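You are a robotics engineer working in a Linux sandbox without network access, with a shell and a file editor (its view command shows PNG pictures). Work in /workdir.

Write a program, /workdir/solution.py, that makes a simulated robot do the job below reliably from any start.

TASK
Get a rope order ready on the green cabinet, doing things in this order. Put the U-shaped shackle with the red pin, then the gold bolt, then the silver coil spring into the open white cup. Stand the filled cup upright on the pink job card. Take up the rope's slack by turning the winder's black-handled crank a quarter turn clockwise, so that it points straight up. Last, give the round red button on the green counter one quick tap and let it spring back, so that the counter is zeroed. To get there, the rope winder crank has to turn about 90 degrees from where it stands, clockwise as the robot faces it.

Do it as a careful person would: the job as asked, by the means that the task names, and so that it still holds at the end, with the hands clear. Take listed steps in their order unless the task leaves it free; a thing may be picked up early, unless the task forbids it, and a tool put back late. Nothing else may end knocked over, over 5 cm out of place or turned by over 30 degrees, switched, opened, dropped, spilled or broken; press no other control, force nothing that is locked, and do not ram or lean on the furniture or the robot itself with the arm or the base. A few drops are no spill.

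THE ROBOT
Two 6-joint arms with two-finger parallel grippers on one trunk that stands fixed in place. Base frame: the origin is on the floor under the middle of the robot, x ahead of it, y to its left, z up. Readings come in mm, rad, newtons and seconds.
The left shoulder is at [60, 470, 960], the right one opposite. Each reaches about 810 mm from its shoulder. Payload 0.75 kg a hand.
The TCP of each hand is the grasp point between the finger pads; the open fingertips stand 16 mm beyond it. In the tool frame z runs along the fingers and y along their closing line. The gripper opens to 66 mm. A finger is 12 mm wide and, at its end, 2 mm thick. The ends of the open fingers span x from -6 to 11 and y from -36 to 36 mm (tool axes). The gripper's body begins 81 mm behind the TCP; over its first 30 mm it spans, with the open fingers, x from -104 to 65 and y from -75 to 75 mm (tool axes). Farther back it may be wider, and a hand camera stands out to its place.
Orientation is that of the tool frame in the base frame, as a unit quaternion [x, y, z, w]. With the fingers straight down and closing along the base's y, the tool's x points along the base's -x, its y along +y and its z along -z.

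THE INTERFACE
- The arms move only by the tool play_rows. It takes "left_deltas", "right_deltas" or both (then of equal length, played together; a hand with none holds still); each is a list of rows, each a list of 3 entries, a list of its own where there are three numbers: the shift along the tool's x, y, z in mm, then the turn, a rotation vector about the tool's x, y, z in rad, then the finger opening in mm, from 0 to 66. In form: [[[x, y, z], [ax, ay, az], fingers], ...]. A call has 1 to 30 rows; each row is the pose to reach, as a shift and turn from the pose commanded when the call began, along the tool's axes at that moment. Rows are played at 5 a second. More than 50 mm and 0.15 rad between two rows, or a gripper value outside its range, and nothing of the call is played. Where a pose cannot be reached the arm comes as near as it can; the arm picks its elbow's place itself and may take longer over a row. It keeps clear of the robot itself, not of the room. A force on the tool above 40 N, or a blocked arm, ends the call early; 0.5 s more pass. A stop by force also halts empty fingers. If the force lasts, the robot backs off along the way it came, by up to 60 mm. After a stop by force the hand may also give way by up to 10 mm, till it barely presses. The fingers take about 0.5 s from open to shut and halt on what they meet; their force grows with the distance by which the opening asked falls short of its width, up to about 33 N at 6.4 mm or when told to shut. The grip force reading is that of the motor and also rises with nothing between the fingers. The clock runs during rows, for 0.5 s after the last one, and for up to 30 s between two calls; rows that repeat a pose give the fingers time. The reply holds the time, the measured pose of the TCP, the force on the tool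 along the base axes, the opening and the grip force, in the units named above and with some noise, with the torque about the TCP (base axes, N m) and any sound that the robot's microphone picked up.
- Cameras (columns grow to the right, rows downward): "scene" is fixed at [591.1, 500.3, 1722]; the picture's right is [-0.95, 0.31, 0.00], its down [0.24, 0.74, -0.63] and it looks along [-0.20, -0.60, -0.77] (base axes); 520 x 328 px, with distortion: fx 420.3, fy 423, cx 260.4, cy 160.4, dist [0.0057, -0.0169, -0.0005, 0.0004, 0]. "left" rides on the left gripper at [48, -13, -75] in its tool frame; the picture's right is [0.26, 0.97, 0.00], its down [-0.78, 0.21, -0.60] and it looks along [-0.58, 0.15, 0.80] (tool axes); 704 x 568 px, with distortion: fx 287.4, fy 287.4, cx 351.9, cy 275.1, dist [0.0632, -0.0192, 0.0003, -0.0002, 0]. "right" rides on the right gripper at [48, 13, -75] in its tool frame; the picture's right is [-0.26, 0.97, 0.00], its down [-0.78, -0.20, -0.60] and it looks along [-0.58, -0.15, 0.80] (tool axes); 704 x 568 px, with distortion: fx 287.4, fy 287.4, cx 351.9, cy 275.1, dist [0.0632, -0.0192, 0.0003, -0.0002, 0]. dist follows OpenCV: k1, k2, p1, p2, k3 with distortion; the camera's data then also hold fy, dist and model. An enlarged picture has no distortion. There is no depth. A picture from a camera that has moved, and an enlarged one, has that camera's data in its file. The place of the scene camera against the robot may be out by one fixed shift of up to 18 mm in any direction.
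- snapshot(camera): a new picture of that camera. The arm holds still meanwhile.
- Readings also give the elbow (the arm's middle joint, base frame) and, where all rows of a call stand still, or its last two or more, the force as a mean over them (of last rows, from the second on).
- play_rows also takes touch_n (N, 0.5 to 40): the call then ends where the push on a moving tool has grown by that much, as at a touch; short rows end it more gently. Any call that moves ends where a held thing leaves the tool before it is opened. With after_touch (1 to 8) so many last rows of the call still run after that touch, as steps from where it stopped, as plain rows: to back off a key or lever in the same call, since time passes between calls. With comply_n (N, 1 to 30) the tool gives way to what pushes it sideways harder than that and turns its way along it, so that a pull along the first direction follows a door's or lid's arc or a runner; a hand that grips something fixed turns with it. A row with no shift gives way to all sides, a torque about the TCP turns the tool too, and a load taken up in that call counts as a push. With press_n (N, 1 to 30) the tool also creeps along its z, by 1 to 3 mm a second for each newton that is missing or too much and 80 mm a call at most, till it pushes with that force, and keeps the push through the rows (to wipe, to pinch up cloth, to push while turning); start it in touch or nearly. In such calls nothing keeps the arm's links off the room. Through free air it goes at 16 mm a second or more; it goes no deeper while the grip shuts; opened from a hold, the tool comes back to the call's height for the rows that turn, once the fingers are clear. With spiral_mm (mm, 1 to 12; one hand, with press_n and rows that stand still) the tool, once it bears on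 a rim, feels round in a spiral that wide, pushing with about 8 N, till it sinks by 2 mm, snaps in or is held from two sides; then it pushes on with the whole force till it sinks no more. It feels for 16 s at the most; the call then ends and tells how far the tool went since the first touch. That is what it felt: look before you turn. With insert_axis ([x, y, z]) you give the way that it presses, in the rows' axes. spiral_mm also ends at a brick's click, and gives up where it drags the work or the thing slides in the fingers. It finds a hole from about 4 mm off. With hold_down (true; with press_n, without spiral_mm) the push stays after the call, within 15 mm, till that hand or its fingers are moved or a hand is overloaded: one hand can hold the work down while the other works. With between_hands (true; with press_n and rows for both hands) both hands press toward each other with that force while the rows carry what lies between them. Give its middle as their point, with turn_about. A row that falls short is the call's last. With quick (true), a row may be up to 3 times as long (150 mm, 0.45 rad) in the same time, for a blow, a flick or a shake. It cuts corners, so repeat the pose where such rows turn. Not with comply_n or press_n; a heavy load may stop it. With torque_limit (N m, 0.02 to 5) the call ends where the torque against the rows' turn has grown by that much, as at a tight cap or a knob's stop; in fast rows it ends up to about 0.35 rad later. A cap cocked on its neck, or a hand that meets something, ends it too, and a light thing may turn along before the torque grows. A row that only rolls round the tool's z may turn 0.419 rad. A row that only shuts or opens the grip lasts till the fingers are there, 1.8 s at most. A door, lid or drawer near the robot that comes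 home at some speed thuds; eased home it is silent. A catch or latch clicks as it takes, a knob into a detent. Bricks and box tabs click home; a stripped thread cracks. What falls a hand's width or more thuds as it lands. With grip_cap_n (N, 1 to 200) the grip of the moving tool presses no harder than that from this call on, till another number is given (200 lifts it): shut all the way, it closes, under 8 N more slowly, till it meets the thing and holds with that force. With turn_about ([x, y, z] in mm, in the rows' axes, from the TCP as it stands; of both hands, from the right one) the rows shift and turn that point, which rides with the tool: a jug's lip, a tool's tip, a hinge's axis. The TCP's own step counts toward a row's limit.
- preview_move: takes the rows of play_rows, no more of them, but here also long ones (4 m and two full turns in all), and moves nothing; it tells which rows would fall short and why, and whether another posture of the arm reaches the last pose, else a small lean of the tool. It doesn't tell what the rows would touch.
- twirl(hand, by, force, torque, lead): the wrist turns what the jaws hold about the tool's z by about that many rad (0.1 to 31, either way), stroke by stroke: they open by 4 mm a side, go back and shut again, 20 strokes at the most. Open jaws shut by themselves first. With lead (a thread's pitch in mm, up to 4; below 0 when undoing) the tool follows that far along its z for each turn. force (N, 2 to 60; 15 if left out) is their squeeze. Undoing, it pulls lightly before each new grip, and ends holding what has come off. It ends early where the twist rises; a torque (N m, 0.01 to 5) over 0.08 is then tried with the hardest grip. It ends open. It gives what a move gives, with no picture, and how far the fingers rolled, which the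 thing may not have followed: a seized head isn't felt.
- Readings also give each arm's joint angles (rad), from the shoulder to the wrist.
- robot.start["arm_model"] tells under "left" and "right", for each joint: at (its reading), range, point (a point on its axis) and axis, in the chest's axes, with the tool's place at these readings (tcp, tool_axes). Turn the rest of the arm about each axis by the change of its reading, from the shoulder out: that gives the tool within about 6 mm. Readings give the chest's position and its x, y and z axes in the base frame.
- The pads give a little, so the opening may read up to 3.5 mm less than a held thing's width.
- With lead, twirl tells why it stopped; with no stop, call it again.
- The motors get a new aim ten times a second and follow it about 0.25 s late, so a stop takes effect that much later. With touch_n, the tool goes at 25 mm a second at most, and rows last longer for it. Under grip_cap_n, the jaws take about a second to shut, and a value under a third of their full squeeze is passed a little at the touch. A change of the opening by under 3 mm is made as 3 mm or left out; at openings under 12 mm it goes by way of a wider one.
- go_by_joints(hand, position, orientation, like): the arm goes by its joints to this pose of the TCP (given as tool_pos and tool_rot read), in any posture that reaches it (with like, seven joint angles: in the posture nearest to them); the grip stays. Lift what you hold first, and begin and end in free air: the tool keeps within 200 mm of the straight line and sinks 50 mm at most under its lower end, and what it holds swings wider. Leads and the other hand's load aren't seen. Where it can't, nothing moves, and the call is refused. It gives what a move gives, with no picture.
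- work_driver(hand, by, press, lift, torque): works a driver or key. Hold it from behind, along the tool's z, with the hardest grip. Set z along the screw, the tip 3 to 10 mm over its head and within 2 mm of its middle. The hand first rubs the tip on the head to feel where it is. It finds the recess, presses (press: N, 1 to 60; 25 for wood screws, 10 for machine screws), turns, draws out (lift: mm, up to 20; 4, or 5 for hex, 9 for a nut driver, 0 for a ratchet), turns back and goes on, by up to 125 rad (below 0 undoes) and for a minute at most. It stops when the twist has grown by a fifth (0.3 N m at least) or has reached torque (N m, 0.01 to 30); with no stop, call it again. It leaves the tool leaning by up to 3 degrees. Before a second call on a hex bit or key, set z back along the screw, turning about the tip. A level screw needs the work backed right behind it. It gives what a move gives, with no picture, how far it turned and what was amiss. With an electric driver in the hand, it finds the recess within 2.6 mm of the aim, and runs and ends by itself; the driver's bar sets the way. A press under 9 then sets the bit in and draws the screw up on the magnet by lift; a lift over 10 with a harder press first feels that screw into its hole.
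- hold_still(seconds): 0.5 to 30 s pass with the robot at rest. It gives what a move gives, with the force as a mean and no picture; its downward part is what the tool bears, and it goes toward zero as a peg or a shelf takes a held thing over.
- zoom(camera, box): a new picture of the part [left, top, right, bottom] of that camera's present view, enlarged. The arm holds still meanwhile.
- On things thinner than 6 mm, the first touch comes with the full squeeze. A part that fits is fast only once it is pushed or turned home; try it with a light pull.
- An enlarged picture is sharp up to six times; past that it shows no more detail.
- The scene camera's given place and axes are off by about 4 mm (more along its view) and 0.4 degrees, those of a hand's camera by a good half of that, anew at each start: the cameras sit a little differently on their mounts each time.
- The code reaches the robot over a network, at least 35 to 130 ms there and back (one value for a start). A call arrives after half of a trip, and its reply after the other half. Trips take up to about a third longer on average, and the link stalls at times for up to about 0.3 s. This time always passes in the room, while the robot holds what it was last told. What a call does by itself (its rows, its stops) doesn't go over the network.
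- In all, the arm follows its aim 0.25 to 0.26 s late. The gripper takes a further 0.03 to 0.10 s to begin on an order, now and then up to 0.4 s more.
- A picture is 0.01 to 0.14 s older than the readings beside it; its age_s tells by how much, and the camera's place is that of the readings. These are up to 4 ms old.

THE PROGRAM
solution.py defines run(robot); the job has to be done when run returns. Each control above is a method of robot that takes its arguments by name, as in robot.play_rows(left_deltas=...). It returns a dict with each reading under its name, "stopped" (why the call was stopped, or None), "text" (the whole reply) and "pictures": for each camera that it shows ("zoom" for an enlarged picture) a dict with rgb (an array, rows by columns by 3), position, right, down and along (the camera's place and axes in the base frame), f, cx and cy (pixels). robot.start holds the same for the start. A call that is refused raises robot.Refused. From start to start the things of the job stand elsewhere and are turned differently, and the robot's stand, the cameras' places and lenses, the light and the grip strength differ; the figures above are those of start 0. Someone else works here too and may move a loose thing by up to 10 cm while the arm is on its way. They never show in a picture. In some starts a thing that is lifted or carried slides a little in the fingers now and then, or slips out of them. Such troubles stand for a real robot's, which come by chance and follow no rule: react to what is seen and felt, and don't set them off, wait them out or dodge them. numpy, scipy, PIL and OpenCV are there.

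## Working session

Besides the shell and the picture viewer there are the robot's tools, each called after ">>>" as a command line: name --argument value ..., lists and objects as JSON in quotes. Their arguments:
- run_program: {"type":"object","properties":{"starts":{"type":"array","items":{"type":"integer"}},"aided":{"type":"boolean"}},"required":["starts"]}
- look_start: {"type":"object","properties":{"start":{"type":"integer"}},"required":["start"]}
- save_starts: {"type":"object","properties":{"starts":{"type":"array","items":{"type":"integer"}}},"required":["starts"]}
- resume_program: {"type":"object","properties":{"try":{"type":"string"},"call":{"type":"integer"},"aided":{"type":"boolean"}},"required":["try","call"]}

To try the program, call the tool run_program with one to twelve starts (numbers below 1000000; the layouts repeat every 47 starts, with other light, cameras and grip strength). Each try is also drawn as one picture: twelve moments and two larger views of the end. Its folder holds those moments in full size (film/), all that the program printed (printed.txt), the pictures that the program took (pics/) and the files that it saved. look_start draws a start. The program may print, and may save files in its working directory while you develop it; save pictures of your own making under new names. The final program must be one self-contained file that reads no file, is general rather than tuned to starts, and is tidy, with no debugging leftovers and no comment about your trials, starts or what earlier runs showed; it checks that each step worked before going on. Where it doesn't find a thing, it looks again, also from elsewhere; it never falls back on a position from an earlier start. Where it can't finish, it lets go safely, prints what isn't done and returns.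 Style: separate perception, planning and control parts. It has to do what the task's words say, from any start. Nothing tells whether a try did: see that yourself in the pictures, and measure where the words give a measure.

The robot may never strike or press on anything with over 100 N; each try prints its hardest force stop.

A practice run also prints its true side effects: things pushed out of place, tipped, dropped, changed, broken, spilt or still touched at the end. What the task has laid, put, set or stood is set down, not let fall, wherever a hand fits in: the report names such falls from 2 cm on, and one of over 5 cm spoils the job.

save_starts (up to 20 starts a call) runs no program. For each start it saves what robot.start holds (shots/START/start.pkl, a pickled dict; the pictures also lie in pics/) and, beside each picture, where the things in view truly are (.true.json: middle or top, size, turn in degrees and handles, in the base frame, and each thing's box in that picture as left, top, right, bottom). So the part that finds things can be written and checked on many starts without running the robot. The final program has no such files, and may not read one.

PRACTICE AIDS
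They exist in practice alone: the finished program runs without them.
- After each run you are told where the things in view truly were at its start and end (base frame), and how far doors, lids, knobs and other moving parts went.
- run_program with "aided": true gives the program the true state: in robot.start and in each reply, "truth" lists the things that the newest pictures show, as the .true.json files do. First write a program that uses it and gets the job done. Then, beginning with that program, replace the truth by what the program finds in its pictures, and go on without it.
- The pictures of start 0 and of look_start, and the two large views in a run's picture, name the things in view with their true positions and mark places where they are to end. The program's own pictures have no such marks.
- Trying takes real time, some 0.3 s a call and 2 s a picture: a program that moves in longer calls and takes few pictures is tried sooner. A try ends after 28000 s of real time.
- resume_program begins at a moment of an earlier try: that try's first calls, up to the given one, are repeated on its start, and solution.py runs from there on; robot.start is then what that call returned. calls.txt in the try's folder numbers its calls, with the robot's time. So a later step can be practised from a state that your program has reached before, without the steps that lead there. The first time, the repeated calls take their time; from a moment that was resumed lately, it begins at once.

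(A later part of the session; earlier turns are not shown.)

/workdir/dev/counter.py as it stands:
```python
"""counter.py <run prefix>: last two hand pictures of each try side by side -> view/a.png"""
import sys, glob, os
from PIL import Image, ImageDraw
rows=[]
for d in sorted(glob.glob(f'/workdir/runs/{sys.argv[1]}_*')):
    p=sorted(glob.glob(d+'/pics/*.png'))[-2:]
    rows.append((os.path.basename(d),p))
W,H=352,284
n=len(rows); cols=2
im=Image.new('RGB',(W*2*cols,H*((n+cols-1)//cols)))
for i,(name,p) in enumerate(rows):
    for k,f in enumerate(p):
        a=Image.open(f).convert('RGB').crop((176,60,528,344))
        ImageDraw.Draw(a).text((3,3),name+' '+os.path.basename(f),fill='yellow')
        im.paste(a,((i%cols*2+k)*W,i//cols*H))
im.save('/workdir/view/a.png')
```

>>> run_program --starts '[470,941,1412,1883,2354,2834,3311,3786,4267,4740,5216,5679]'

```text
start 470: the program ran to its end; ended at 206 s after 164 calls; force stops 0; side effects: none; picture: runs/041_start470/film.png
truly, at the start (base frame, mm): shackle middle [440.0, -313.0, 885.0], turned -47.0 degrees; stain cup middle [682.0, -168.0, 910.0], turned 93.0 degrees; hex bolt middle [448.0, -235.0, 891.0], turned -24.0 degrees; coil spring middle [498.0, -103.0, 889.0], turned 3.0 degrees; index card middle [595.0, -354.0, 881.0], turned -91.0 degrees; rope winder crank middle [584.0, 12.0, 1050.0], turned to 90.0 degrees (shut 0.0, open 360.0); shop towel middle [530.0, 774.0, 1001.0], its own corners [[378.0, 852.0, 1001.0], [379.0, 847.0, 1003.0], [679.0, 848.0, 1003.0], [679.0, 848.0, 1001.0]], 56% lying open; stock spares drawer middle [462.0, -293.0, 778.0], slid to 0.0 (shut 0.0, open 288.0); rope reel middle [630.0, 200.0, 1180.0], turned to 55.8 degrees (shut 0.0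, open 360.0); stock drivers drawer middle [462.0, -50.0, 778.0], slid to 0.0 (shut 0.0, open 288.0)
truly, at the end (base frame, mm): shackle middle [608.0, -347.0, 892.0], turned 10.0 degrees; stain cup middle [599.0, -349.0, 912.0], turned 82.0 degrees; hex bolt middle [605.0, -330.0, 908.0], turned -16.0 degrees; coil spring middle [604.0, -360.0, 907.0], turned -17.0 degrees; index card middle [595.0, -354.0, 881.0], turned -91.0 degrees; rope winder crank middle [584.0, 10.0, 1052.0], turned to 179.6 degrees (shut 0.0, open 360.0); counter reset button middle [511.0, 195.0, 935.0], slid to -0.0 (shut 0.0, open 6.0); hex nut middle [456.0, -612.0, 886.0], turned -81.0 degrees; rope reel middle [630.0, 200.0, 1180.0], turned to 111.4 degrees (shut 0.0, open 360.0); hex nut middle [420.0, -650.0, 886.0], turned -108.0 degrees; stock spares drawer middle [462.0, -293.0, 778.0], slid to 0.0 (shut 0.0, open 288.0); organizer m4 drawer middle [646.0, -557.0, 1229.0], slid to -0.0 (shut 0.0, open 116.0); stock pliers drawer middle [462.0, 193.0, 778.0], slid to 0.0 (shut 0.0, open 288.0); hex nut middle [460.0, -678.0, 886.0], turned -70.0 degrees; nut bin middle [600.0, -600.0, 917.0], turned -90.0 degrees; organizer 5/16 drawer middle [646.0, -557.0, 1295.0], slid to 0.0 (shut 0.0, open 116.0)
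truly, parts that move: rope winder crank turns from 0 (shut) to 360 (open) degrees: 90 at the start, 89.5 to 179.6 on the way, 179.6 at the end; stock spares drawer slides from 0 (shut) to 288 (open) mm: 0 at the start, 0 to 0 on the way, 0 at the end; rope reel turns from 0 (shut) to 360 (open) degrees: 55.8 at the start, 55.5 to 111.4 on the way, 111.4 at the end; stock drivers drawer slides from 0 (shut) to 288 (open) mm: 0 at the start, 0 to 0 on the way, 0 at the end; organizer m4 drawer slides from 0 (shut) to 116 (open) mm: -0 at the start, -0 to -0 on the way, -0 at the end; organizer 5/16 drawer slides from 0 (shut) to 116 (open) mm: 0 at the start, 0 to 0 on the way, 0 at the end; counter reset button slides from 0 (shut) to 6 (open) mm: -0 at the start, -0 to -0 on the way, -0 at the end; stock brushes drawer slides from 0 (shut) to 288 (open) mm: 0 at the start, 0 to 0 on the way, 0 at the end

start 941: the program ran to its end; ended at 191 s after 157 calls; force stops 0; side effects: none; picture: runs/041_start941/film.png
truly, at the start (base frame, mm): shackle middle [331.0, -324.0, 885.0], turned 169.0 degrees; stain cup middle [492.0, -99.0, 910.0], turned 55.0 degrees; hex bolt middle [347.0, -224.0, 891.0], turned -38.0 degrees; coil spring middle [330.0, -84.0, 889.0], turned -35.0 degrees; index card middle [460.0, -250.0, 881.0], turned 90.0 degrees; rope winder crank middle [534.0, 62.0, 1050.0], turned to 90.0 degrees (shut 0.0, open 360.0); counter reset button middle [461.0, 245.0, 935.0], slid to -0.0 (shut 0.0, open 6.0); rope reel middle [580.0, 250.0, 1180.0], turned to 55.8 degrees (shut 0.0, open 360.0); stock drivers drawer middle [412.0, 0.0, 778.0], slid to 0.0 (shut 0.0, open 288.0); new oil filter middle [580.0, -250.0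, 917.0], turned -90.0 degrees; stock spares drawer middle [412.0, -243.0, 778.0], slid to 0.0 (shut 0.0, open 288.0); stock pliers drawer middle [412.0, 243.0, 778.0], slid to 0.0 (shut 0.0, open 288.0)
truly, at the end (base frame, mm): shackle middle [460.0, -248.0, 892.0], turned -153.0 degrees; stain cup middle [457.0, -248.0, 912.0], turned 42.0 degrees; hex bolt middle [450.0, -226.0, 907.0], turned 21.0 degrees; coil spring middle [461.0, -261.0, 906.0], turned -4.0 degrees; index card middle [460.0, -249.0, 881.0], turned 90.0 degrees; rope winder crank middle [534.0, 60.0, 1052.0], turned to 179.6 degrees (shut 0.0, open 360.0); counter reset button middle [461.0, 245.0, 935.0], slid to -0.0 (shut 0.0, open 6.0); hex nut middle [406.0, -562.0, 886.0], turned -81.0 degrees; rope reel middle [580.0, 250.0, 1180.0], turned to 111.4 degrees (shut 0.0, open 360.0); stock spares drawer middle [412.0, -243.0, 778.0], slid to 0.0 (shut 0.0, open 288.0); hex nut middle [370.0, -600.0, 886.0], turned -108.0 degrees; new oil filter middle [580.0, -250.0, 917.0], turned -90.0 degrees; stock pliers drawer middle [412.0, 243.0, 778.0], slid to 0.0 (shut 0.0, open 288.0); hex nut middle [410.0, -628.0, 886.0], turned -70.0 degrees; organizer m4 drawer middle [596.0, -507.0, 1229.0], slid to -0.0 (shut 0.0, open 116.0); nut bin middle [550.0, -550.0, 917.0], turned -90.0 degrees
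truly, parts that move: rope winder crank turns from 0 (shut) to 360 (open) degrees: 90 at the start, 85.8 to 179.6 on the way, 179.6 at the end; counter reset button slides from 0 (shut) to 6 (open) mm: -0 at the start, -0 to -0 on the way, -0 at the end; rope reel turns from 0 (shut) to 360 (open) degrees: 55.8 at the start, 53.2 to 111.4 on the way, 111.4 at the end; stock drivers drawer slides from 0 (shut) to 288 (open) mm: 0 at the start, 0 to 0 on the way, 0 at the end; stock spares drawer slides from 0 (shut) to 288 (open) mm: 0 at the start, 0 to 0 on the way, 0 at the end; stock pliers drawer slides from 0 (shut) to 288 (open) mm: 0 at the start, 0 to 0 on the way, 0 at the end; organizer m4 drawer slides from 0 (shut) to 116 (open) mm: -0 at the start, -0 to -0 on the way, -0 at the end; organizer 5/16 drawer slides from 0 (shut) to 116 (open) mm: 0 at the start, 0 to 0 on the way, 0 at the end

start 1412: the program ran to its end; ended at 173 s after 142 calls; force stops 0; side effects: none; picture: runs/041_start1412/film.png
truly, at the start (base frame, mm): shackle middle [388.0, -381.0, 885.0], turned 132.0 degrees; stain cup middle [678.0, -226.0, 910.0], turned 11.0 degrees; hex bolt middle [432.0, -289.0, 891.0], turned 66.0 degrees; coil spring middle [390.0, -177.0, 889.0], turned -134.0 degrees; index card middle [530.0, -412.0, 881.0], turned 108.0 degrees; rope winder crank middle [584.0, -38.0, 1050.0], turned to 90.0 degrees (shut 0.0, open 360.0); shop towel middle [530.0, 724.0, 1001.0], its own corners [[378.0, 802.0, 1001.0], [379.0, 797.0, 1003.0], [679.0, 798.0, 1003.0], [679.0, 798.0, 1001.0]], 56% lying open; stock drivers drawer middle [462.0, -100.0, 778.0], slid to 0.0 (shut 0.0, open 288.0); rope reel middle [630.0, 150.0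, 1180.0], turned to 55.8 degrees (shut 0.0, open 360.0); stock spares drawer middle [462.0, -343.0, 778.0], slid to 0.0 (shut 0.0, open 288.0)
truly, at the end (base frame, mm): shackle middle [533.0, -421.0, 892.0], turned -175.0 degrees; stain cup middle [529.0, -416.0, 912.0], turned -8.0 degrees; hex bolt middle [527.0, -394.0, 904.0], turned 10.0 degrees; coil spring middle [531.0, -433.0, 907.0], turned -174.0 degrees; index card middle [532.0, -409.0, 881.0], turned 108.0 degrees; rope winder crank middle [584.0, -40.0, 1052.0], turned to 181.4 degrees (shut 0.0, open 360.0); counter reset button middle [511.0, 145.0, 935.0], slid to -0.0 (shut 0.0, open 6.0); hex nut middle [456.0, -662.0, 886.0], turned -81.0 degrees; hex nut middle [420.0, -700.0, 886.0], turned -108.0 degrees; stock spares drawer middle [462.0, -343.0, 778.0], slid to 0.0 (shut 0.0, open 288.0); rope reel middle [630.0, 150.0, 1180.0], turned to 112.5 degrees (shut 0.0, open 360.0); new oil filter middle [650.0, -390.0, 917.0], turned -90.0 degrees; stock pliers drawer middle [462.0, 143.0, 778.0], slid to 0.0 (shut 0.0, open 288.0); hex nut middle [460.0, -728.0, 886.0], turned -70.0 degrees; nut bin middle [600.0, -650.0, 917.0], turned -90.0 degrees; stock bits drawer middle [462.0, -657.0, 778.0], slid to 0.0 (shut 0.0, open 288.0)
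truly, parts that move: rope winder crank turns from 0 (shut) to 360 (open) degrees: 90 at the start, 86.3 to 181.4 on the way, 181.4 at the end; stock drivers drawer slides from 0 (shut) to 288 (open) mm: 0 at the start, 0 to 0 on the way, 0 at the end; rope reel turns from 0 (shut) to 360 (open) degrees: 55.8 at the start, 53.5 to 112.5 on the way, 112.5 at the end; stock spares drawer slides from 0 (shut) to 288 (open) mm: 0 at the start, 0 to 0 on the way, 0 at the end; counter reset button slides from 0 (shut) to 6 (open) mm: -0 at the start, -0 to -0 on the way, -0 at the end; stock sprockets drawer slides from 0 (shut) to 288 (open) mm: 0 at the start, 0 to 0 on the way, 0 at the end; stock bits drawer slides from 0 (shut) to 288 (open) mm: 0 at the start, 0 to 0 on the way, 0 at the end; stock filters drawer slides from 0 (shut) to 288 (open) mm: 0 at the start, 0 to 0 on the way, 0 at the end

start 1883: the program ran to its end; ended at 180 s after 145 calls; force stops 0; side effects: none; picture: runs/041_start1883/film.png
truly, at the start (base frame, mm): shackle middle [386.0, -195.0, 885.0], turned -24.0 degrees; stain cup middle [631.0, -183.0, 910.0], turned 167.0 degrees; hex bolt middle [369.0, -311.0, 891.0], turned 79.0 degrees; coil spring middle [430.0, -55.0, 889.0], turned 157.0 degrees; index card middle [557.0, -359.0, 881.0], turned -112.0 degrees; rope winder crank middle [584.0, 12.0, 1050.0], turned to 90.0 degrees (shut 0.0, open 360.0); counter reset button middle [511.0, 195.0, 935.0], slid to -0.0 (shut 0.0, open 6.0); rope reel middle [630.0, 200.0, 1180.0], turned to 55.8 degrees (shut 0.0, open 360.0); stock drivers drawer middle [462.0, -50.0, 778.0], slid to 0.0 (shut 0.0, open 288.0); stock pliers drawer middle [462.0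, 193.0, 778.0], slid to 0.0 (shut 0.0, open 288.0); screwdriver middle [461.0, 44.0, 746.0], turned 0.0 degrees; screwdriver middle [497.0, -101.0, 746.0], turned 21.0 degrees
truly, at the end (base frame, mm): shackle middle [561.0, -357.0, 892.0], turned 14.0 degrees; stain cup middle [557.0, -352.0, 912.0], turned 163.0 degrees; hex bolt middle [557.0, -330.0, 907.0], turned 2.0 degrees; coil spring middle [560.0, -371.0, 907.0], turned -165.0 degrees; index card middle [559.0, -358.0, 881.0], turned -112.0 degrees; rope winder crank middle [584.0, 10.0, 1052.0], turned to 179.7 degrees (shut 0.0, open 360.0); counter reset button middle [511.0, 195.0, 935.0], slid to -0.0 (shut 0.0, open 6.0); hex nut middle [456.0, -612.0, 886.0], turned -81.0 degrees; hex nut middle [420.0, -650.0, 886.0], turned -108.0 degrees; rope reel middle [630.0, 200.0, 1180.0], turned to 111.4 degrees (shut 0.0, open 360.0); stock spares drawer middle [462.0, -293.0, 778.0], slid to 0.0 (shut 0.0, open 288.0); organizer m4 drawer middle [646.0, -557.0, 1229.0], slid to -0.0 (shut 0.0, open 116.0); stock pliers drawer middle [462.0, 193.0, 778.0], slid to 0.0 (shut 0.0, open 288.0); hex nut middle [460.0, -678.0, 886.0], turned -70.0 degrees; organizer 5/16 drawer middle [646.0, -557.0, 1295.0], slid to 0.0 (shut 0.0, open 116.0); nut bin middle [600.0, -600.0, 917.0], turned -90.0 degrees
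truly, parts that move: rope winder crank turns from 0 (shut) to 360 (open) degrees: 90 at the start, 89.1 to 179.7 on the way, 179.7 at the end; counter reset button slides from 0 (shut) to 6 (open) mm: -0 at the start, -0 to -0 on the way, -0 at the end; rope reel turns from 0 (shut) to 360 (open) degrees: 55.8 at the start, 55.3 to 111.4 on the way, 111.4 at the end; stock drivers drawer slides from 0 (shut) to 288 (open) mm: 0 at the start, 0 to 0 on the way, 0 at the end; stock pliers drawer slides from 0 (shut) to 288 (open) mm: 0 at the start, 0 to 0 on the way, 0 at the end; organizer m4 drawer slides from 0 (shut) to 116 (open) mm: -0 at the start, -0 to -0 on the way, -0 at the end; organizer 5/16 drawer slides from 0 (shut) to 116 (open) mm: 0 at the start, 0 to 0 on the way, 0 at the end; stock spares drawer slides from 0 (shut) to 288 (open) mm: 0 at the start, 0 to 0 on the way, 0 at the end

start 2354: the program ran to its end; ended at 212 s after 176 calls; force stops 0; side effects: none; picture: runs/041_start2354/film.png
truly, at the start (base frame, mm): shackle middle [431.0, -334.0, 885.0], turned -110.0 degrees; stain cup middle [659.0, -158.0, 910.0], turned -95.0 degrees; hex bolt middle [500.0, -190.0, 891.0], turned -146.0 degrees; coil spring middle [471.0, 57.0, 889.0], turned -92.0 degrees; index card middle [570.0, -290.0, 881.0], turned -108.0 degrees; rope winder crank middle [634.0, 62.0, 1050.0], turned to 90.0 degrees (shut 0.0, open 360.0); counter reset button middle [561.0, 245.0, 935.0], slid to -0.0 (shut 0.0, open 6.0); rope reel middle [680.0, 250.0, 1180.0], turned to 55.8 degrees (shut 0.0, open 360.0)
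truly, at the end (base frame, mm): shackle middle [576.0, -292.0, 892.0], turned -161.0 degrees; stain cup middle [573.0, -293.0, 912.0], turned -103.0 degrees; hex bolt middle [568.0, -272.0, 907.0], turned -171.0 degrees; coil spring middle [582.0, -308.0, 907.0], turned -176.0 degrees; index card middle [571.0, -288.0, 881.0], turned -108.0 degrees; rope winder crank middle [634.0, 60.0, 1052.0], turned to 179.3 degrees (shut 0.0, open 360.0); counter reset button middle [561.0, 245.0, 935.0], slid to -0.0 (shut 0.0, open 6.0); hex nut middle [506.0, -562.0, 886.0], turned -81.0 degrees; stock spares drawer middle [512.0, -243.0, 778.0], slid to 0.0 (shut 0.0, open 288.0); hex nut middle [470.0, -600.0, 886.0], turned -108.0 degrees; rope reel middle [680.0, 250.0, 1180.0], turned to 111.2 degrees (shut 0.0, open 360.0); new oil filter middle [700.0, -291.0, 917.0], turned -90.0 degrees; organizer m4 drawer middle [696.0, -507.0, 1229.0], slid to -0.0 (shut 0.0, open 116.0); hex nut middle [510.0, -628.0, 886.0], turned -70.0 degrees; nut bin middle [650.0, -550.0, 917.0], turned -90.0 degrees; organizer 5/16 drawer middle [696.0, -507.0, 1295.0], slid to 0.0 (shut 0.0, open 116.0)
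truly, parts that move: rope winder crank turns from 0 (shut) to 360 (open) degrees: 90 at the start, 89.4 to 179.3 on the way, 179.3 at the end; counter reset button slides from 0 (shut) to 6 (open) mm: -0 at the start, -0 to -0 on the way, -0 at the end; rope reel turns from 0 (shut) to 360 (open) degrees: 55.8 at the start, 55.5 to 111.2 on the way, 111.2 at the end; stock pliers drawer slides from 0 (shut) to 288 (open) mm: 0 at the start, 0 to 0 on the way, 0 at the end; organizer m4 drawer slides from 0 (shut) to 116 (open) mm: -0 at the start, -0 to -0 on the way, -0 at the end; stock spares drawer slides from 0 (shut) to 288 (open) mm: 0 at the start, 0 to 0 on the way, 0 at the end; organizer 5/16 drawer slides from 0 (shut) to 116 (open) mm: 0 at the start, 0 to 0 on the way, 0 at the end; organizer clips drawer slides from 0 (shut) to 116 (open) mm: 0 at the start, 0 to 0 on the way, 0 at the end

start 2834: the program ran to its end; ended at 213 s after 177 calls; force stops 0; side effects: none; picture: runs/041_start2834/film.png
truly, at the start (base frame, mm): shackle middle [348.0, -296.0, 885.0], turned -7.0 degrees; stain cup middle [533.0, -58.0, 910.0], turned -7.0 degrees; hex bolt middle [293.0, -75.0, 891.0], turned 38.0 degrees; coil spring middle [282.0, 71.0, 889.0], turned -99.0 degrees; index card middle [369.0, -183.0, 881.0], turned 14.0 degrees; rope winder crank middle [484.0, 112.0, 1050.0], turned to 90.0 degrees (shut 0.0, open 360.0); counter reset button middle [411.0, 295.0, 935.0], slid to -0.0 (shut 0.0, open 6.0); organizer m4 drawer middle [546.0, -457.0, 1229.0], slid to -0.0 (shut 0.0, open 116.0); organizer m5 drawer middle [546.0, -538.0, 1229.0], slid to 0.0 (shut 0.0, open 116.0); hex nut middle [356.0, -512.0,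 886.0], turned -81.0 degrees; organizer 5/16 drawer middle [546.0, -457.0, 1295.0], slid to 0.0 (shut 0.0, open 116.0); hex nut middle [320.0, -550.0, 886.0], turned -108.0 degrees; organizer m6 drawer middle [546.0, -619.0, 1229.0], slid to 0.0 (shut 0.0, open 116.0); hex nut middle [360.0, -578.0, 886.0], turned -70.0 degrees; nut bin middle [500.0, -500.0, 917.0], turned -90.0 degrees; rope reel middle [530.0, 300.0, 1180.0], turned to 55.8 degrees (shut 0.0, open 360.0)
truly, at the end (base frame, mm): shackle middle [375.0, -174.0, 892.0], turned 44.0 degrees; stain cup middle [368.0, -178.0, 912.0], turned -3.0 degrees; hex bolt middle [359.0, -156.0, 908.0], turned 25.0 degrees; coil spring middle [381.0, -185.0, 907.0], turned -166.0 degrees; index card middle [372.0, -184.0, 881.0], turned 14.0 degrees; rope winder crank middle [484.0, 110.0, 1052.0], turned to 181.5 degrees (shut 0.0, open 360.0); counter reset button middle [411.0, 295.0, 935.0], slid to -0.0 (shut 0.0, open 6.0); rope reel middle [530.0, 300.0, 1180.0], turned to 112.6 degrees (shut 0.0, open 360.0); hex nut middle [356.0, -512.0, 886.0], turned -81.0 degrees; hex nut middle [320.0, -550.0, 886.0], turned -108.0 degrees; stock pliers drawer middle [362.0, 293.0, 778.0], slid to 0.0 (shut 0.0, open 288.0); stock spares drawer middle [362.0, -193.0, 778.0], slid to 0.0 (shut 0.0, open 288.0); new oil filter middle [523.0, -200.0, 917.0], turned -90.0 degrees; organizer m4 drawer middle [546.0, -457.0, 1229.0], slid to -0.0 (shut 0.0, open 116.0); hex nut middle [360.0, -578.0, 886.0], turned -70.0 degrees; nut bin middle [500.0, -500.0, 917.0], turned -90.0 degrees
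truly, parts that move: rope winder crank turns from 0 (shut) to 360 (open) degrees: 90 at the start, 90 to 181.5 on the way, 181.5 at the end; counter reset button slides from 0 (shut) to 6 (open) mm: -0 at the start, -0 to -0 on the way, -0 at the end; organizer m4 drawer slides from 0 (shut) to 116 (open) mm: -0 at the start, -0 to -0 on the way, -0 at the end; organizer m5 drawer slides from 0 (shut) to 116 (open) mm: 0 at the start, 0 to 0 on the way, 0 at the end; organizer 5/16 drawer slides from 0 (shut) to 116 (open) mm: 0 at the start, 0 to 0 on the way, 0 at the end; organizer m6 drawer slides from 0 (shut) to 116 (open) mm: 0 at the start, 0 to 0 on the way, 0 at the end; rope reel turns from 0 (shut) to 360 (open) degrees: 55.8 at the start, 55.8 to 112.6 on the way, 112.6 at the end; stock spares drawer slides from 0 (shut) to 288 (open) mm: 0 at the start, 0 to 0 on the way, 0 at the end

start 3311: the program ran to its end; ended at 195 s after 160 calls; force stops 0; side effects: none; picture: runs/041_start3311/film.png
truly, at the start (base frame, mm): shackle middle [428.0, -203.0, 885.0], turned 33.0 degrees; stain cup middle [558.0, -95.0, 910.0], turned -63.0 degrees; hex bolt middle [397.0, -111.0, 891.0], turned 134.0 degrees; coil spring middle [381.0, 81.0, 889.0], turned -91.0 degrees; index card middle [475.0, -309.0, 881.0], turned -89.0 degrees; rope winder crank middle [584.0, 62.0, 1050.0], turned to 90.0 degrees (shut 0.0, open 360.0); counter reset button middle [511.0, 245.0, 935.0], slid to -0.0 (shut 0.0, open 6.0); rope reel middle [630.0, 250.0, 1180.0], turned to 55.8 degrees (shut 0.0, open 360.0); stock pliers drawer middle [462.0, 243.0, 778.0], slid to 0.0 (shut 0.0, open 288.0); stock drivers drawer middle [462.0,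 0.0, 778.0], slid to 0.0 (shut 0.0, open 288.0); screwdriver middle [461.0, 94.0, 746.0], turned 0.0 degrees; screwdriver middle [497.0, -51.0, 746.0], turned 21.0 degrees; new oil filter middle [616.0, -250.0, 917.0], turned -90.0 degrees
truly, at the end (base frame, mm): shackle middle [479.0, -313.0, 892.0], turned 12.0 degrees; stain cup middle [469.0, -312.0, 912.0], turned -88.0 degrees; hex bolt middle [473.0, -297.0, 908.0], turned 157.0 degrees; coil spring middle [475.0, -324.0, 907.0], turned 163.0 degrees; index card middle [476.0, -308.0, 881.0], turned -89.0 degrees; rope winder crank middle [584.0, 60.0, 1052.0], turned to 179.9 degrees (shut 0.0, open 360.0); counter reset button middle [511.0, 245.0, 935.0], slid to -0.0 (shut 0.0, open 6.0); hex nut middle [456.0, -562.0, 886.0], turned -81.0 degrees; hex nut middle [420.0, -600.0, 886.0], turned -108.0 degrees; stock spares drawer middle [462.0, -243.0, 778.0], slid to 0.0 (shut 0.0, open 288.0); new oil filter middle [616.0, -250.0, 917.0], turned -90.0 degrees; rope reel middle [630.0, 250.0, 1180.0], turned to 111.6 degrees (shut 0.0, open 360.0); hex nut middle [460.0, -628.0, 886.0], turned -70.0 degrees; stock pliers drawer middle [462.0, 243.0, 778.0], slid to 0.0 (shut 0.0, open 288.0); organizer m4 drawer middle [646.0, -507.0, 1229.0], slid to -0.0 (shut 0.0, open 116.0); nut bin middle [600.0, -550.0, 917.0], turned -90.0 degrees
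truly, parts that move: rope winder crank turns from 0 (shut) to 360 (open) degrees: 90 at the start, 90 to 179.9 on the way, 179.9 at the end; counter reset button slides from 0 (shut) to 6 (open) mm: -0 at the start, -0 to -0 on the way, -0 at the end; rope reel turns from 0 (shut) to 360 (open) degrees: 55.8 at the start, 55.8 to 111.6 on the way, 111.6 at the end; stock pliers drawer slides from 0 (shut) to 288 (open) mm: 0 at the start, 0 to 0 on the way, 0 at the end; stock drivers drawer slides from 0 (shut) to 288 (open) mm: 0 at the start, 0 to 0 on the way, 0 at the end; stock spares drawer slides from 0 (shut) to 288 (open) mm: 0 at the start, 0 to 0 on the way, 0 at the end; organizer m4 drawer slides from 0 (shut) to 116 (open) mm: -0 at the start, -0 to -0 on the way, -0 at the end; organizer 5/16 drawer slides from 0 (shut) to 116 (open) mm: 0 at the start, 0 to 0 on the way, 0 at the end

start 3786: the program ran to its end; ended at 170 s after 129 calls; force stops 0; side effects: none; picture: runs/041_start3786/film.png
truly, at the start (base frame, mm): shackle middle [323.0, -358.0, 885.0], turned -102.0 degrees; stain cup middle [547.0, -217.0, 910.0], turned -30.0 degrees; hex bolt middle [324.0, -273.0, 891.0], turned 46.0 degrees; coil spring middle [359.0, -65.0, 889.0], turned -129.0 degrees; index card middle [430.0, -349.0, 881.0], turned 90.0 degrees; rope winder crank middle [484.0, 12.0, 1050.0], turned to 90.0 degrees (shut 0.0, open 360.0); counter reset button middle [411.0, 195.0, 935.0], slid to -0.0 (shut 0.0, open 6.0); rope reel middle [530.0, 200.0, 1180.0], turned to 55.8 degrees (shut 0.0, open 360.0); new oil filter middle [550.0, -349.0, 917.0], turned -90.0 degrees; stock spares drawer middle [362.0, -293.0, 778.0],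 slid to 0.0 (shut 0.0, open 288.0); stock drivers drawer middle [362.0, -50.0, 778.0], slid to 0.0 (shut 0.0, open 288.0); stock pliers drawer middle [362.0, 193.0, 778.0], slid to 0.0 (shut 0.0, open 288.0)
truly, at the end (base frame, mm): shackle middle [431.0, -345.0, 892.0], turned -152.0 degrees; stain cup middle [426.0, -348.0, 912.0], turned -42.0 degrees; hex bolt middle [436.0, -328.0, 909.0], turned -34.0 degrees; coil spring middle [430.0, -361.0, 906.0], turned 147.0 degrees; index card middle [431.0, -350.0, 881.0], turned 90.0 degrees; rope winder crank middle [484.0, 10.0, 1052.0], turned to 181.4 degrees (shut 0.0, open 360.0); counter reset button middle [411.0, 195.0, 935.0], slid to -0.0 (shut 0.0, open 6.0); hex nut middle [356.0, -612.0, 886.0], turned -81.0 degrees; rope reel middle [530.0, 200.0, 1180.0], turned to 112.5 degrees (shut 0.0, open 360.0); stock spares drawer middle [362.0, -293.0, 778.0], slid to 0.0 (shut 0.0, open 288.0); hex nut middle [320.0, -650.0, 886.0], turned -108.0 degrees; new oil filter middle [550.0, -349.0, 917.0], turned -90.0 degrees; organizer m4 drawer middle [546.0, -557.0, 1229.0], slid to -0.0 (shut 0.0, open 116.0); stock pliers drawer middle [362.0, 193.0, 778.0], slid to 0.0 (shut 0.0, open 288.0); hex nut middle [360.0, -678.0, 886.0], turned -70.0 degrees; nut bin middle [500.0, -600.0, 917.0], turned -90.0 degrees
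truly, parts that move: rope winder crank turns from 0 (shut) to 360 (open) degrees: 90 at the start, 86.9 to 181.4 on the way, 181.4 at the end; counter reset button slides from 0 (shut) to 6 (open) mm: -0 at the start, -0 to -0 on the way, -0 at the end; rope reel turns from 0 (shut) to 360 (open) degrees: 55.8 at the start, 53.9 to 112.5 on the way, 112.5 at the end; stock spares drawer slides from 0 (shut) to 288 (open) mm: 0 at the start, 0 to 0 on the way, 0 at the end; stock drivers drawer slides from 0 (shut) to 288 (open) mm: 0 at the start, 0 to 0 on the way, 0 at the end; stock pliers drawer slides from 0 (shut) to 288 (open) mm: 0 at the start, 0 to 0 on the way, 0 at the end; organizer m4 drawer slides from 0 (shut) to 116 (open) mm: -0 at the start, -0 to -0 on the way, -0 at the end; organizer 5/16 drawer slides from 0 (shut) to 116 (open) mm: 0 at the start, 0 to 0 on the way, 0 at the end

start 4267: the program ran to its end; ended at 216 s after 178 calls; force stops 0; side effects: none; picture: runs/041_start4267/film.png
truly, at the start (base frame, mm): shackle middle [437.0, -407.0, 885.0], turned 73.0 degrees; stain cup middle [705.0, -310.0, 910.0], turned -108.0 degrees; hex bolt middle [494.0, -351.0, 891.0], turned 88.0 degrees; coil spring middle [433.0, -328.0, 889.0], turned -42.0 degrees; index card middle [580.0, -434.0, 881.0], turned 90.0 degrees; rope winder crank middle [634.0, -38.0, 1050.0], turned to 90.0 degrees (shut 0.0, open 360.0)
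truly, at the end (base frame, mm): shackle middle [582.0, -435.0, 892.0], turned 2.0 degrees; stain cup middle [576.0, -432.0, 912.0], turned -152.0 degrees; hex bolt middle [581.0, -410.0, 908.0], turned -13.0 degrees; coil spring middle [578.0, -450.0, 907.0], turned 2.0 degrees; index card middle [582.0, -434.0, 881.0], turned 90.0 degrees; rope winder crank middle [634.0, -40.0, 1052.0], turned to 179.5 degrees (shut 0.0, open 360.0); counter reset button middle [561.0, 145.0, 935.0], slid to -0.0 (shut 0.0, open 6.0); rope reel middle [680.0, 150.0, 1180.0], turned to 111.3 degrees (shut 0.0, open 360.0); carburetor middle [467.0, -398.0, 763.0], turned -84.0 degrees; hex nut middle [470.0, -700.0, 886.0], turned -108.0 degrees; stock spares drawer middle [512.0, -343.0, 778.0], slid to 0.0 (shut 0.0, open 288.0); stock pliers drawer middle [512.0, 143.0, 778.0], slid to 0.0 (shut 0.0, open 288.0); hex nut middle [510.0, -728.0, 886.0], turned -70.0 degrees; new oil filter middle [700.0, -434.0, 918.0], turned -90.0 degrees; organizer m4 drawer middle [696.0, -607.0, 1229.0], slid to -0.0 (shut 0.0, open 116.0); nut bin middle [650.0, -650.0, 917.0], turned -90.0 degrees
truly, parts that move: rope winder crank turns from 0 (shut) to 360 (open) degrees: 90 at the start, 90 to 179.5 on the way, 179.5 at the end; stock spares drawer slides from 0 (shut) to 288 (open) mm: 0 at the start, 0 to 0 on the way, 0 at the end; organizer m4 drawer slides from 0 (shut) to 116 (open) mm: -0 at the start, -0 to -0 on the way, -0 at the end; organizer 5/16 drawer slides from 0 (shut) to 116 (open) mm: 0 at the start, 0 to 0 on the way, 0 at the end; stock drivers drawer slides from 0 (shut) to 288 (open) mm: 0 at the start, 0 to 0 on the way, 0 at the end; organizer clips drawer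 slides from 0 (shut) to 116 (open) mm: 0 at the start, 0 to 0 on the way, 0 at the end; organizer ties drawer slides from 0 (shut) to 116 (open) mm: 0 at the start, 0 to 0 on the way, 0 at the end; stock bits drawer slides from 0 (shut) to 288 (open) mm: 0 at the start, 0 to 0 on the way, 0 at the end

start 4740: the program ran to its end; ended at 229 s after 190 calls; force stops 3, the hardest at 40 N; side effects: none; picture: runs/041_start4740/film.png
truly, at the start (base frame, mm): shackle middle [490.0, 25.0, 885.0], turned 97.0 degrees; stain cup middle [665.0, 43.0, 910.0], turned -62.0 degrees; hex bolt middle [376.0, -31.0, 891.0], turned -177.0 degrees; coil spring middle [464.0, 141.0, 889.0], turned 37.0 degrees; index card middle [573.0, -162.0, 881.0], turned 113.0 degrees; rope winder crank middle [584.0, 212.0, 1050.0], turned to 90.0 degrees (shut 0.0, open 360.0); counter reset button middle [511.0, 395.0, 935.0], slid to -0.0 (shut 0.0, open 6.0); hex nut middle [420.0, -450.0, 886.0], turned -108.0 degrees; hex nut middle [460.0, -478.0, 886.0], turned -70.0 degrees; hex nut middle [456.0, -412.0, 886.0], turned -81.0 degrees; flat washer middle [420.0, -650.0, 882.0], turned -96.0 degrees; flat washer middle [385.0, -692.0, 882.0], turned -109.0 degrees; organizer m4 drawer middle [646.0, -357.0, 1229.0], slid to -0.0 (shut 0.0, open 116.0); flat washer middle [431.0, -696.0, 881.0], turned -97.0 degrees; rope reel middle [630.0, 400.0, 1180.0], turned to 55.8 degrees (shut 0.0, open 360.0); nut bin middle [600.0, -400.0, 917.0], turned -90.0 degrees
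truly, at the end (base frame, mm): shackle middle [578.0, -167.0, 892.0], turned 6.0 degrees; stain cup middle [571.0, -165.0, 912.0], turned -120.0 degrees; hex bolt middle [575.0, -147.0, 908.0], turned 168.0 degrees; coil spring middle [580.0, -180.0, 907.0], turned -23.0 degrees; index card middle [576.0, -157.0, 881.0], turned 113.0 degrees; rope winder crank middle [584.0, 210.0, 1052.0], turned to 180.7 degrees (shut 0.0, open 360.0); counter reset button middle [511.0, 395.0, 935.0], slid to -0.0 (shut 0.0, open 6.0); hex nut middle [456.0, -412.0, 886.0], turned -81.0 degrees; hex nut middle [420.0, -450.0, 886.0], turned -108.0 degrees; rope reel middle [630.0, 400.0, 1180.0], turned to 112.0 degrees (shut 0.0, open 360.0); carburetor middle [417.0, -148.0, 763.0], turned -84.0 degrees; hex nut middle [460.0, -478.0, 886.0], turned -70.0 degrees; stock pliers drawer middle [462.0, 393.0, 778.0], slid to 0.0 (shut 0.0, open 288.0); stock spares drawer middle [462.0, -93.0, 778.0], slid to 0.0 (shut 0.0, open 288.0); organizer m4 drawer middle [646.0, -357.0, 1229.0], slid to -0.0 (shut 0.0, open 116.0); stock bits drawer middle [462.0, -407.0, 778.0], slid to 0.0 (shut 0.0, open 288.0)
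truly, parts that move: rope winder crank turns from 0 (shut) to 360 (open) degrees: 90 at the start, 86.1 to 180.7 on the way, 180.7 at the end; counter reset button slides from 0 (shut) to 6 (open) mm: -0 at the start, -0 to -0 on the way, -0 at the end; organizer m4 drawer slides from 0 (shut) to 116 (open) mm: -0 at the start, -0 to -0 on the way, -0 at the end; rope reel turns from 0 (shut) to 360 (open) degrees: 55.8 at the start, 53.4 to 112 on the way, 112 at the end; stock spares drawer slides from 0 (shut) to 288 (open) mm: 0 at the start, 0 to 0 on the way, 0 at the end; stock pliers drawer slides from 0 (shut) to 288 (open) mm: 0 at the start, 0 to 0 on the way, 0 at the end; stock drivers drawer slides from 0 (shut) to 288 (open) mm: 0 at the start, 0 to 0 on the way, 0 at the end; stock bits drawer slides from 0 (shut) to 288 (open) mm: 0 at the start, 0 to 0 on the way, 0 at the end
Trouble: what was held slipped out of the fingers
Trouble: the fingers missed the shackle

start 5216: the program ran to its end; ended at 225 s after 182 calls; force stops 0; side effects: none; picture: runs/041_start5216/film.png
truly, at the start (base frame, mm): shackle middle [336.0, -201.0, 885.0], turned -36.0 degrees; stain cup middle [604.0, -19.0, 910.0], turned 105.0 degrees; hex bolt middle [443.0, -11.0, 891.0], turned -108.0 degrees; coil spring middle [377.0, 89.0, 889.0], turned 105.0 degrees; index card middle [483.0, -232.0, 881.0], turned 88.0 degrees; rope winder crank middle [534.0, 162.0, 1050.0], turned to 90.0 degrees (shut 0.0, open 360.0); counter reset button middle [461.0, 345.0, 935.0], slid to -0.0 (shut 0.0, open 6.0); hex nut middle [370.0, -500.0, 886.0], turned -108.0 degrees; hex nut middle [406.0, -462.0, 886.0], turned -81.0 degrees; hex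 nut middle [410.0, -528.0, 886.0], turned -70.0 degrees; organizer m4 drawer middle [596.0, -407.0, 1229.0], slid to -0.0 (shut 0.0, open 116.0); rope reel middle [580.0, 350.0, 1180.0], turned to 55.8 degrees (shut 0.0, open 360.0); organizer 5/16 drawer middle [596.0, -407.0, 1295.0], slid to 0.0 (shut 0.0, open 116.0); nut bin middle [550.0, -450.0, 917.0], turned -90.0 degrees; organizer clips drawer middle [596.0, -407.0, 1360.0], slid to 0.0 (shut 0.0, open 116.0); flat washer middle [370.0, -700.0, 882.0], turned -96.0 degrees
truly, at the end (base frame, mm): shackle middle [488.0, -231.0, 892.0], turned -157.0 degrees; stain cup middle [484.0, -231.0, 912.0], turned 99.0 degrees; hex bolt middle [469.0, -216.0, 905.0], turned -137.0 degrees; coil spring middle [495.0, -246.0, 907.0], turned 30.0 degrees; index card middle [484.0, -233.0, 881.0], turned 88.0 degrees; rope winder crank middle [534.0, 160.0, 1052.0], turned to 179.9 degrees (shut 0.0, open 360.0); counter reset button middle [461.0, 345.0, 935.0], slid to -0.0 (shut 0.0, open 6.0); hex nut middle [406.0, -462.0, 886.0], turned -81.0 degrees; rope reel middle [580.0, 350.0, 1180.0], turned to 111.5 degrees (shut 0.0, open 360.0); stock spares drawer middle [412.0, -143.0, 778.0], slid to 0.0 (shut 0.0, open 288.0); hex nut middle [370.0, -500.0, 886.0], turned -108.0 degrees; new oil filter middle [600.0, -184.0, 917.0], turned -90.0 degrees; organizer m4 drawer middle [596.0, -407.0, 1229.0], slid to -0.0 (shut 0.0, open 116.0); stock pliers drawer middle [412.0, 343.0, 778.0], slid to 0.0 (shut 0.0, open 288.0); hex nut middle [410.0, -528.0, 886.0], turned -70.0 degrees; nut bin middle [550.0, -450.0, 917.0], turned -90.0 degrees
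truly, parts that move: rope winder crank turns from 0 (shut) to 360 (open) degrees: 90 at the start, 90 to 179.9 on the way, 179.9 at the end; counter reset button slides from 0 (shut) to 6 (open) mm: -0 at the start, -0 to -0 on the way, -0 at the end; organizer m4 drawer slides from 0 (shut) to 116 (open) mm: -0 at the start, -0 to -0 on the way, -0 at the end; rope reel turns from 0 (shut) to 360 (open) degrees: 55.8 at the start, 55.8 to 111.5 on the way, 111.5 at the end; organizer 5/16 drawer slides from 0 (shut) to 116 (open) mm: 0 at the start, 0 to 0 on the way, 0 at the end; organizer clips drawer slides from 0 (shut) to 116 (open) mm: 0 at the start, 0 to 0 on the way, 0 at the end; stock spares drawer slides from 0 (shut) to 288 (open) mm: 0 at the start, 0 to 0 on the way, 0 at the end; stock pliers drawer slides from 0 (shut) to 288 (open) mm: 0 at the start, 0 to 0 on the way, 0 at the end

start 5679: the program ran to its end; ended at 198 s after 158 calls; force stops 0; side effects: none; picture: runs/041_start5679/film.png
truly, at the start (base frame, mm): shackle middle [319.0, -300.0, 885.0], turned -10.0 degrees; stain cup middle [561.0, -158.0, 910.0], turned -60.0 degrees; hex bolt middle [302.0, -194.0, 891.0], turned 64.0 degrees; coil spring middle [416.0, -216.0, 889.0], turned 58.0 degrees; index card middle [407.0, -342.0, 881.0], turned 103.0 degrees; rope winder crank middle [484.0, 12.0, 1050.0], turned to 90.0 degrees (shut 0.0, open 360.0); counter reset button middle [411.0, 195.0, 935.0], slid to -0.0 (shut 0.0, open 6.0); rope reel middle [530.0, 200.0, 1180.0], turned to 55.8 degrees (shut 0.0, open 360.0); new oil filter middle [550.0, -328.0, 917.0], turned -90.0 degrees; stock spares drawer middle [362.0, -293.0, 778.0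], slid to 0.0 (shut 0.0, open 288.0); stock pliers drawer middle [362.0, 193.0, 778.0], slid to 0.0 (shut 0.0, open 288.0); stock drivers drawer middle [362.0, -50.0, 778.0], slid to 0.0 (shut 0.0, open 288.0)
truly, at the end (base frame, mm): shackle middle [426.0, -342.0, 892.0], turned 27.0 degrees; stain cup middle [412.0, -332.0, 912.0], turned -53.0 degrees; hex bolt middle [407.0, -314.0, 902.0], turned 17.0 degrees; coil spring middle [422.0, -353.0, 907.0], turned 33.0 degrees; index card middle [408.0, -342.0, 881.0], turned 103.0 degrees; rope winder crank middle [484.0, 10.0, 1052.0], turned to 179.7 degrees (shut 0.0, open 360.0); counter reset button middle [411.0, 195.0, 935.0], slid to -0.0 (shut 0.0, open 6.0); rope reel middle [530.0, 200.0, 1180.0], turned to 111.4 degrees (shut 0.0, open 360.0); stock spares drawer middle [362.0, -293.0, 778.0], slid to 0.0 (shut 0.0, open 288.0); hex nut middle [356.0, -612.0, 886.0], turned -81.0 degrees; new oil filter middle [550.0, -328.0, 917.0], turned -90.0 degrees; stock pliers drawer middle [362.0, 193.0, 778.0], slid to 0.0 (shut 0.0, open 288.0); hex nut middle [320.0, -650.0, 886.0], turned -108.0 degrees; nut bin middle [500.0, -600.0, 917.0], turned -90.0 degrees; organizer 5/16 drawer middle [546.0, -557.0, 1295.0], slid to 0.0 (shut 0.0, open 116.0); stock bits drawer middle [362.0, -607.0, 778.0], slid to 0.0 (shut 0.0, open 288.0)
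truly, parts that move: rope winder crank turns from 0 (shut) to 360 (open) degrees: 90 at the start, 88 to 179.7 on the way, 179.7 at the end; counter reset button slides from 0 (shut) to 6 (open) mm: -0 at the start, -0 to -0 on the way, -0 at the end; rope reel turns from 0 (shut) to 360 (open) degrees: 55.8 at the start, 54.6 to 111.4 on the way, 111.4 at the end; stock spares drawer slides from 0 (shut) to 288 (open) mm: 0 at the start, 0 to 0 on the way, 0 at the end; stock pliers drawer slides from 0 (shut) to 288 (open) mm: 0 at the start, 0 to 0 on the way, 0 at the end; stock drivers drawer slides from 0 (shut) to 288 (open) mm: 0 at the start, 0 to 0 on the way, 0 at the end; organizer 5/16 drawer slides from 0 (shut) to 116 (open) mm: 0 at the start, 0 to 0 on the way, 0 at the end; organizer clips drawer slides from 0 (shut) to 116 (open) mm: 0 at the start, 0 to 0 on the way, 0 at the end
Trouble: what was held slipped out of the fingers
```

```bash
cd /workdir; python dev/counter.py 041; cp view/a.png view/counters041.png; cat runs/041_start4740/calls.txt | cut -c1-220 | sed -n 1,90p
```

```text
1 1.1 s go_by_joints
2 3.7 s play_rows
3 4.5 s go_by_joints
4 7.0 s play_rows
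5 7.8 s play_rows
6 7.8 s snapshot
7 9.5 s play_rows
8 10.2 s play_rows
9 10.3 s snapshot
10 12.2 s play_rows
11 12.9 s play_rows
12 12.9 s snapshot
13 15.8 s play_rows
14 17.8 s play_rows
15 18.5 s play_rows
16 18.6 s snapshot
17 20.2 s play_rows
18 20.9 s play_rows
19 21.0 s snapshot
20 24.5 s play_rows
21 25.3 s play_rows
22 25.3 s snapshot
23 27.1 s play_rows
24 27.9 s play_rows
25 28.8 s play_rows
26 30.0 s play_rows
27 31.3 s play_rows
28 33.2 s play_rows
29 34.2 s play_rows
30 35.7 s play_rows
31 37.2 s play_rows
32 40.6 s play_rows
33 42.4 s play_rows
34 44.4 s play_rows
35 45.5 s play_rows
36 47.1 s play_rows
37 47.8 s go_by_joints
38 49.0 s play_rows
39 49.8 s play_rows
40 49.8 s snapshot
41 54.6 s play_rows
42 57.4 s play_rows
43 58.2 s play_rows
44 58.2 s snapshot
45 59.3 s play_rows
46 60.1 s play_rows
47 61.1 s play_rows
48 62.1 s play_rows
49 63.5 s play_rows
50 65.6 s play_rows
51 66.4 s go_by_joints
52 68.4 s play_rows
53 69.1 s play_rows
54 69.2 s snapshot
55 71.3 s play_rows
56 72.0 s play_rows
57 72.1 s snapshot
58 73.2 s play_rows
59 73.9 s play_rows
60 74.7 s play_rows
61 75.6 s play_rows
62 76.7 s play_rows
63 78.2 s play_rows
64 79.7 s play_rows
65 81.3 s play_rows
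66 82.9 s play_rows
67 83.8 s play_rows
68 83.8 s snapshot
69 86.0 s play_rows
70 86.8 s play_rows
71 86.8 s snapshot
72 87.9 s play_rows
73 88.8 s play_rows
74 89.8 s play_rows
75 90.8 s play_rows
76 92.1 s play_rows
77 93.8 s play_rows
78 95.9 s play_rows
79 96.9 s play_rows
80 96.9 s snapshot
81 98.8 s play_rows
82 100.2 s play_rows
83 101.3 s play_rows
84 102.3 s play_rows
85 103.2 s play_rows
86 104.8 s play_rows
87 105.9 s play_rows
88 107.3 s play_rows
89 108.7 s play_rows
90 109.4 s play_rows
```

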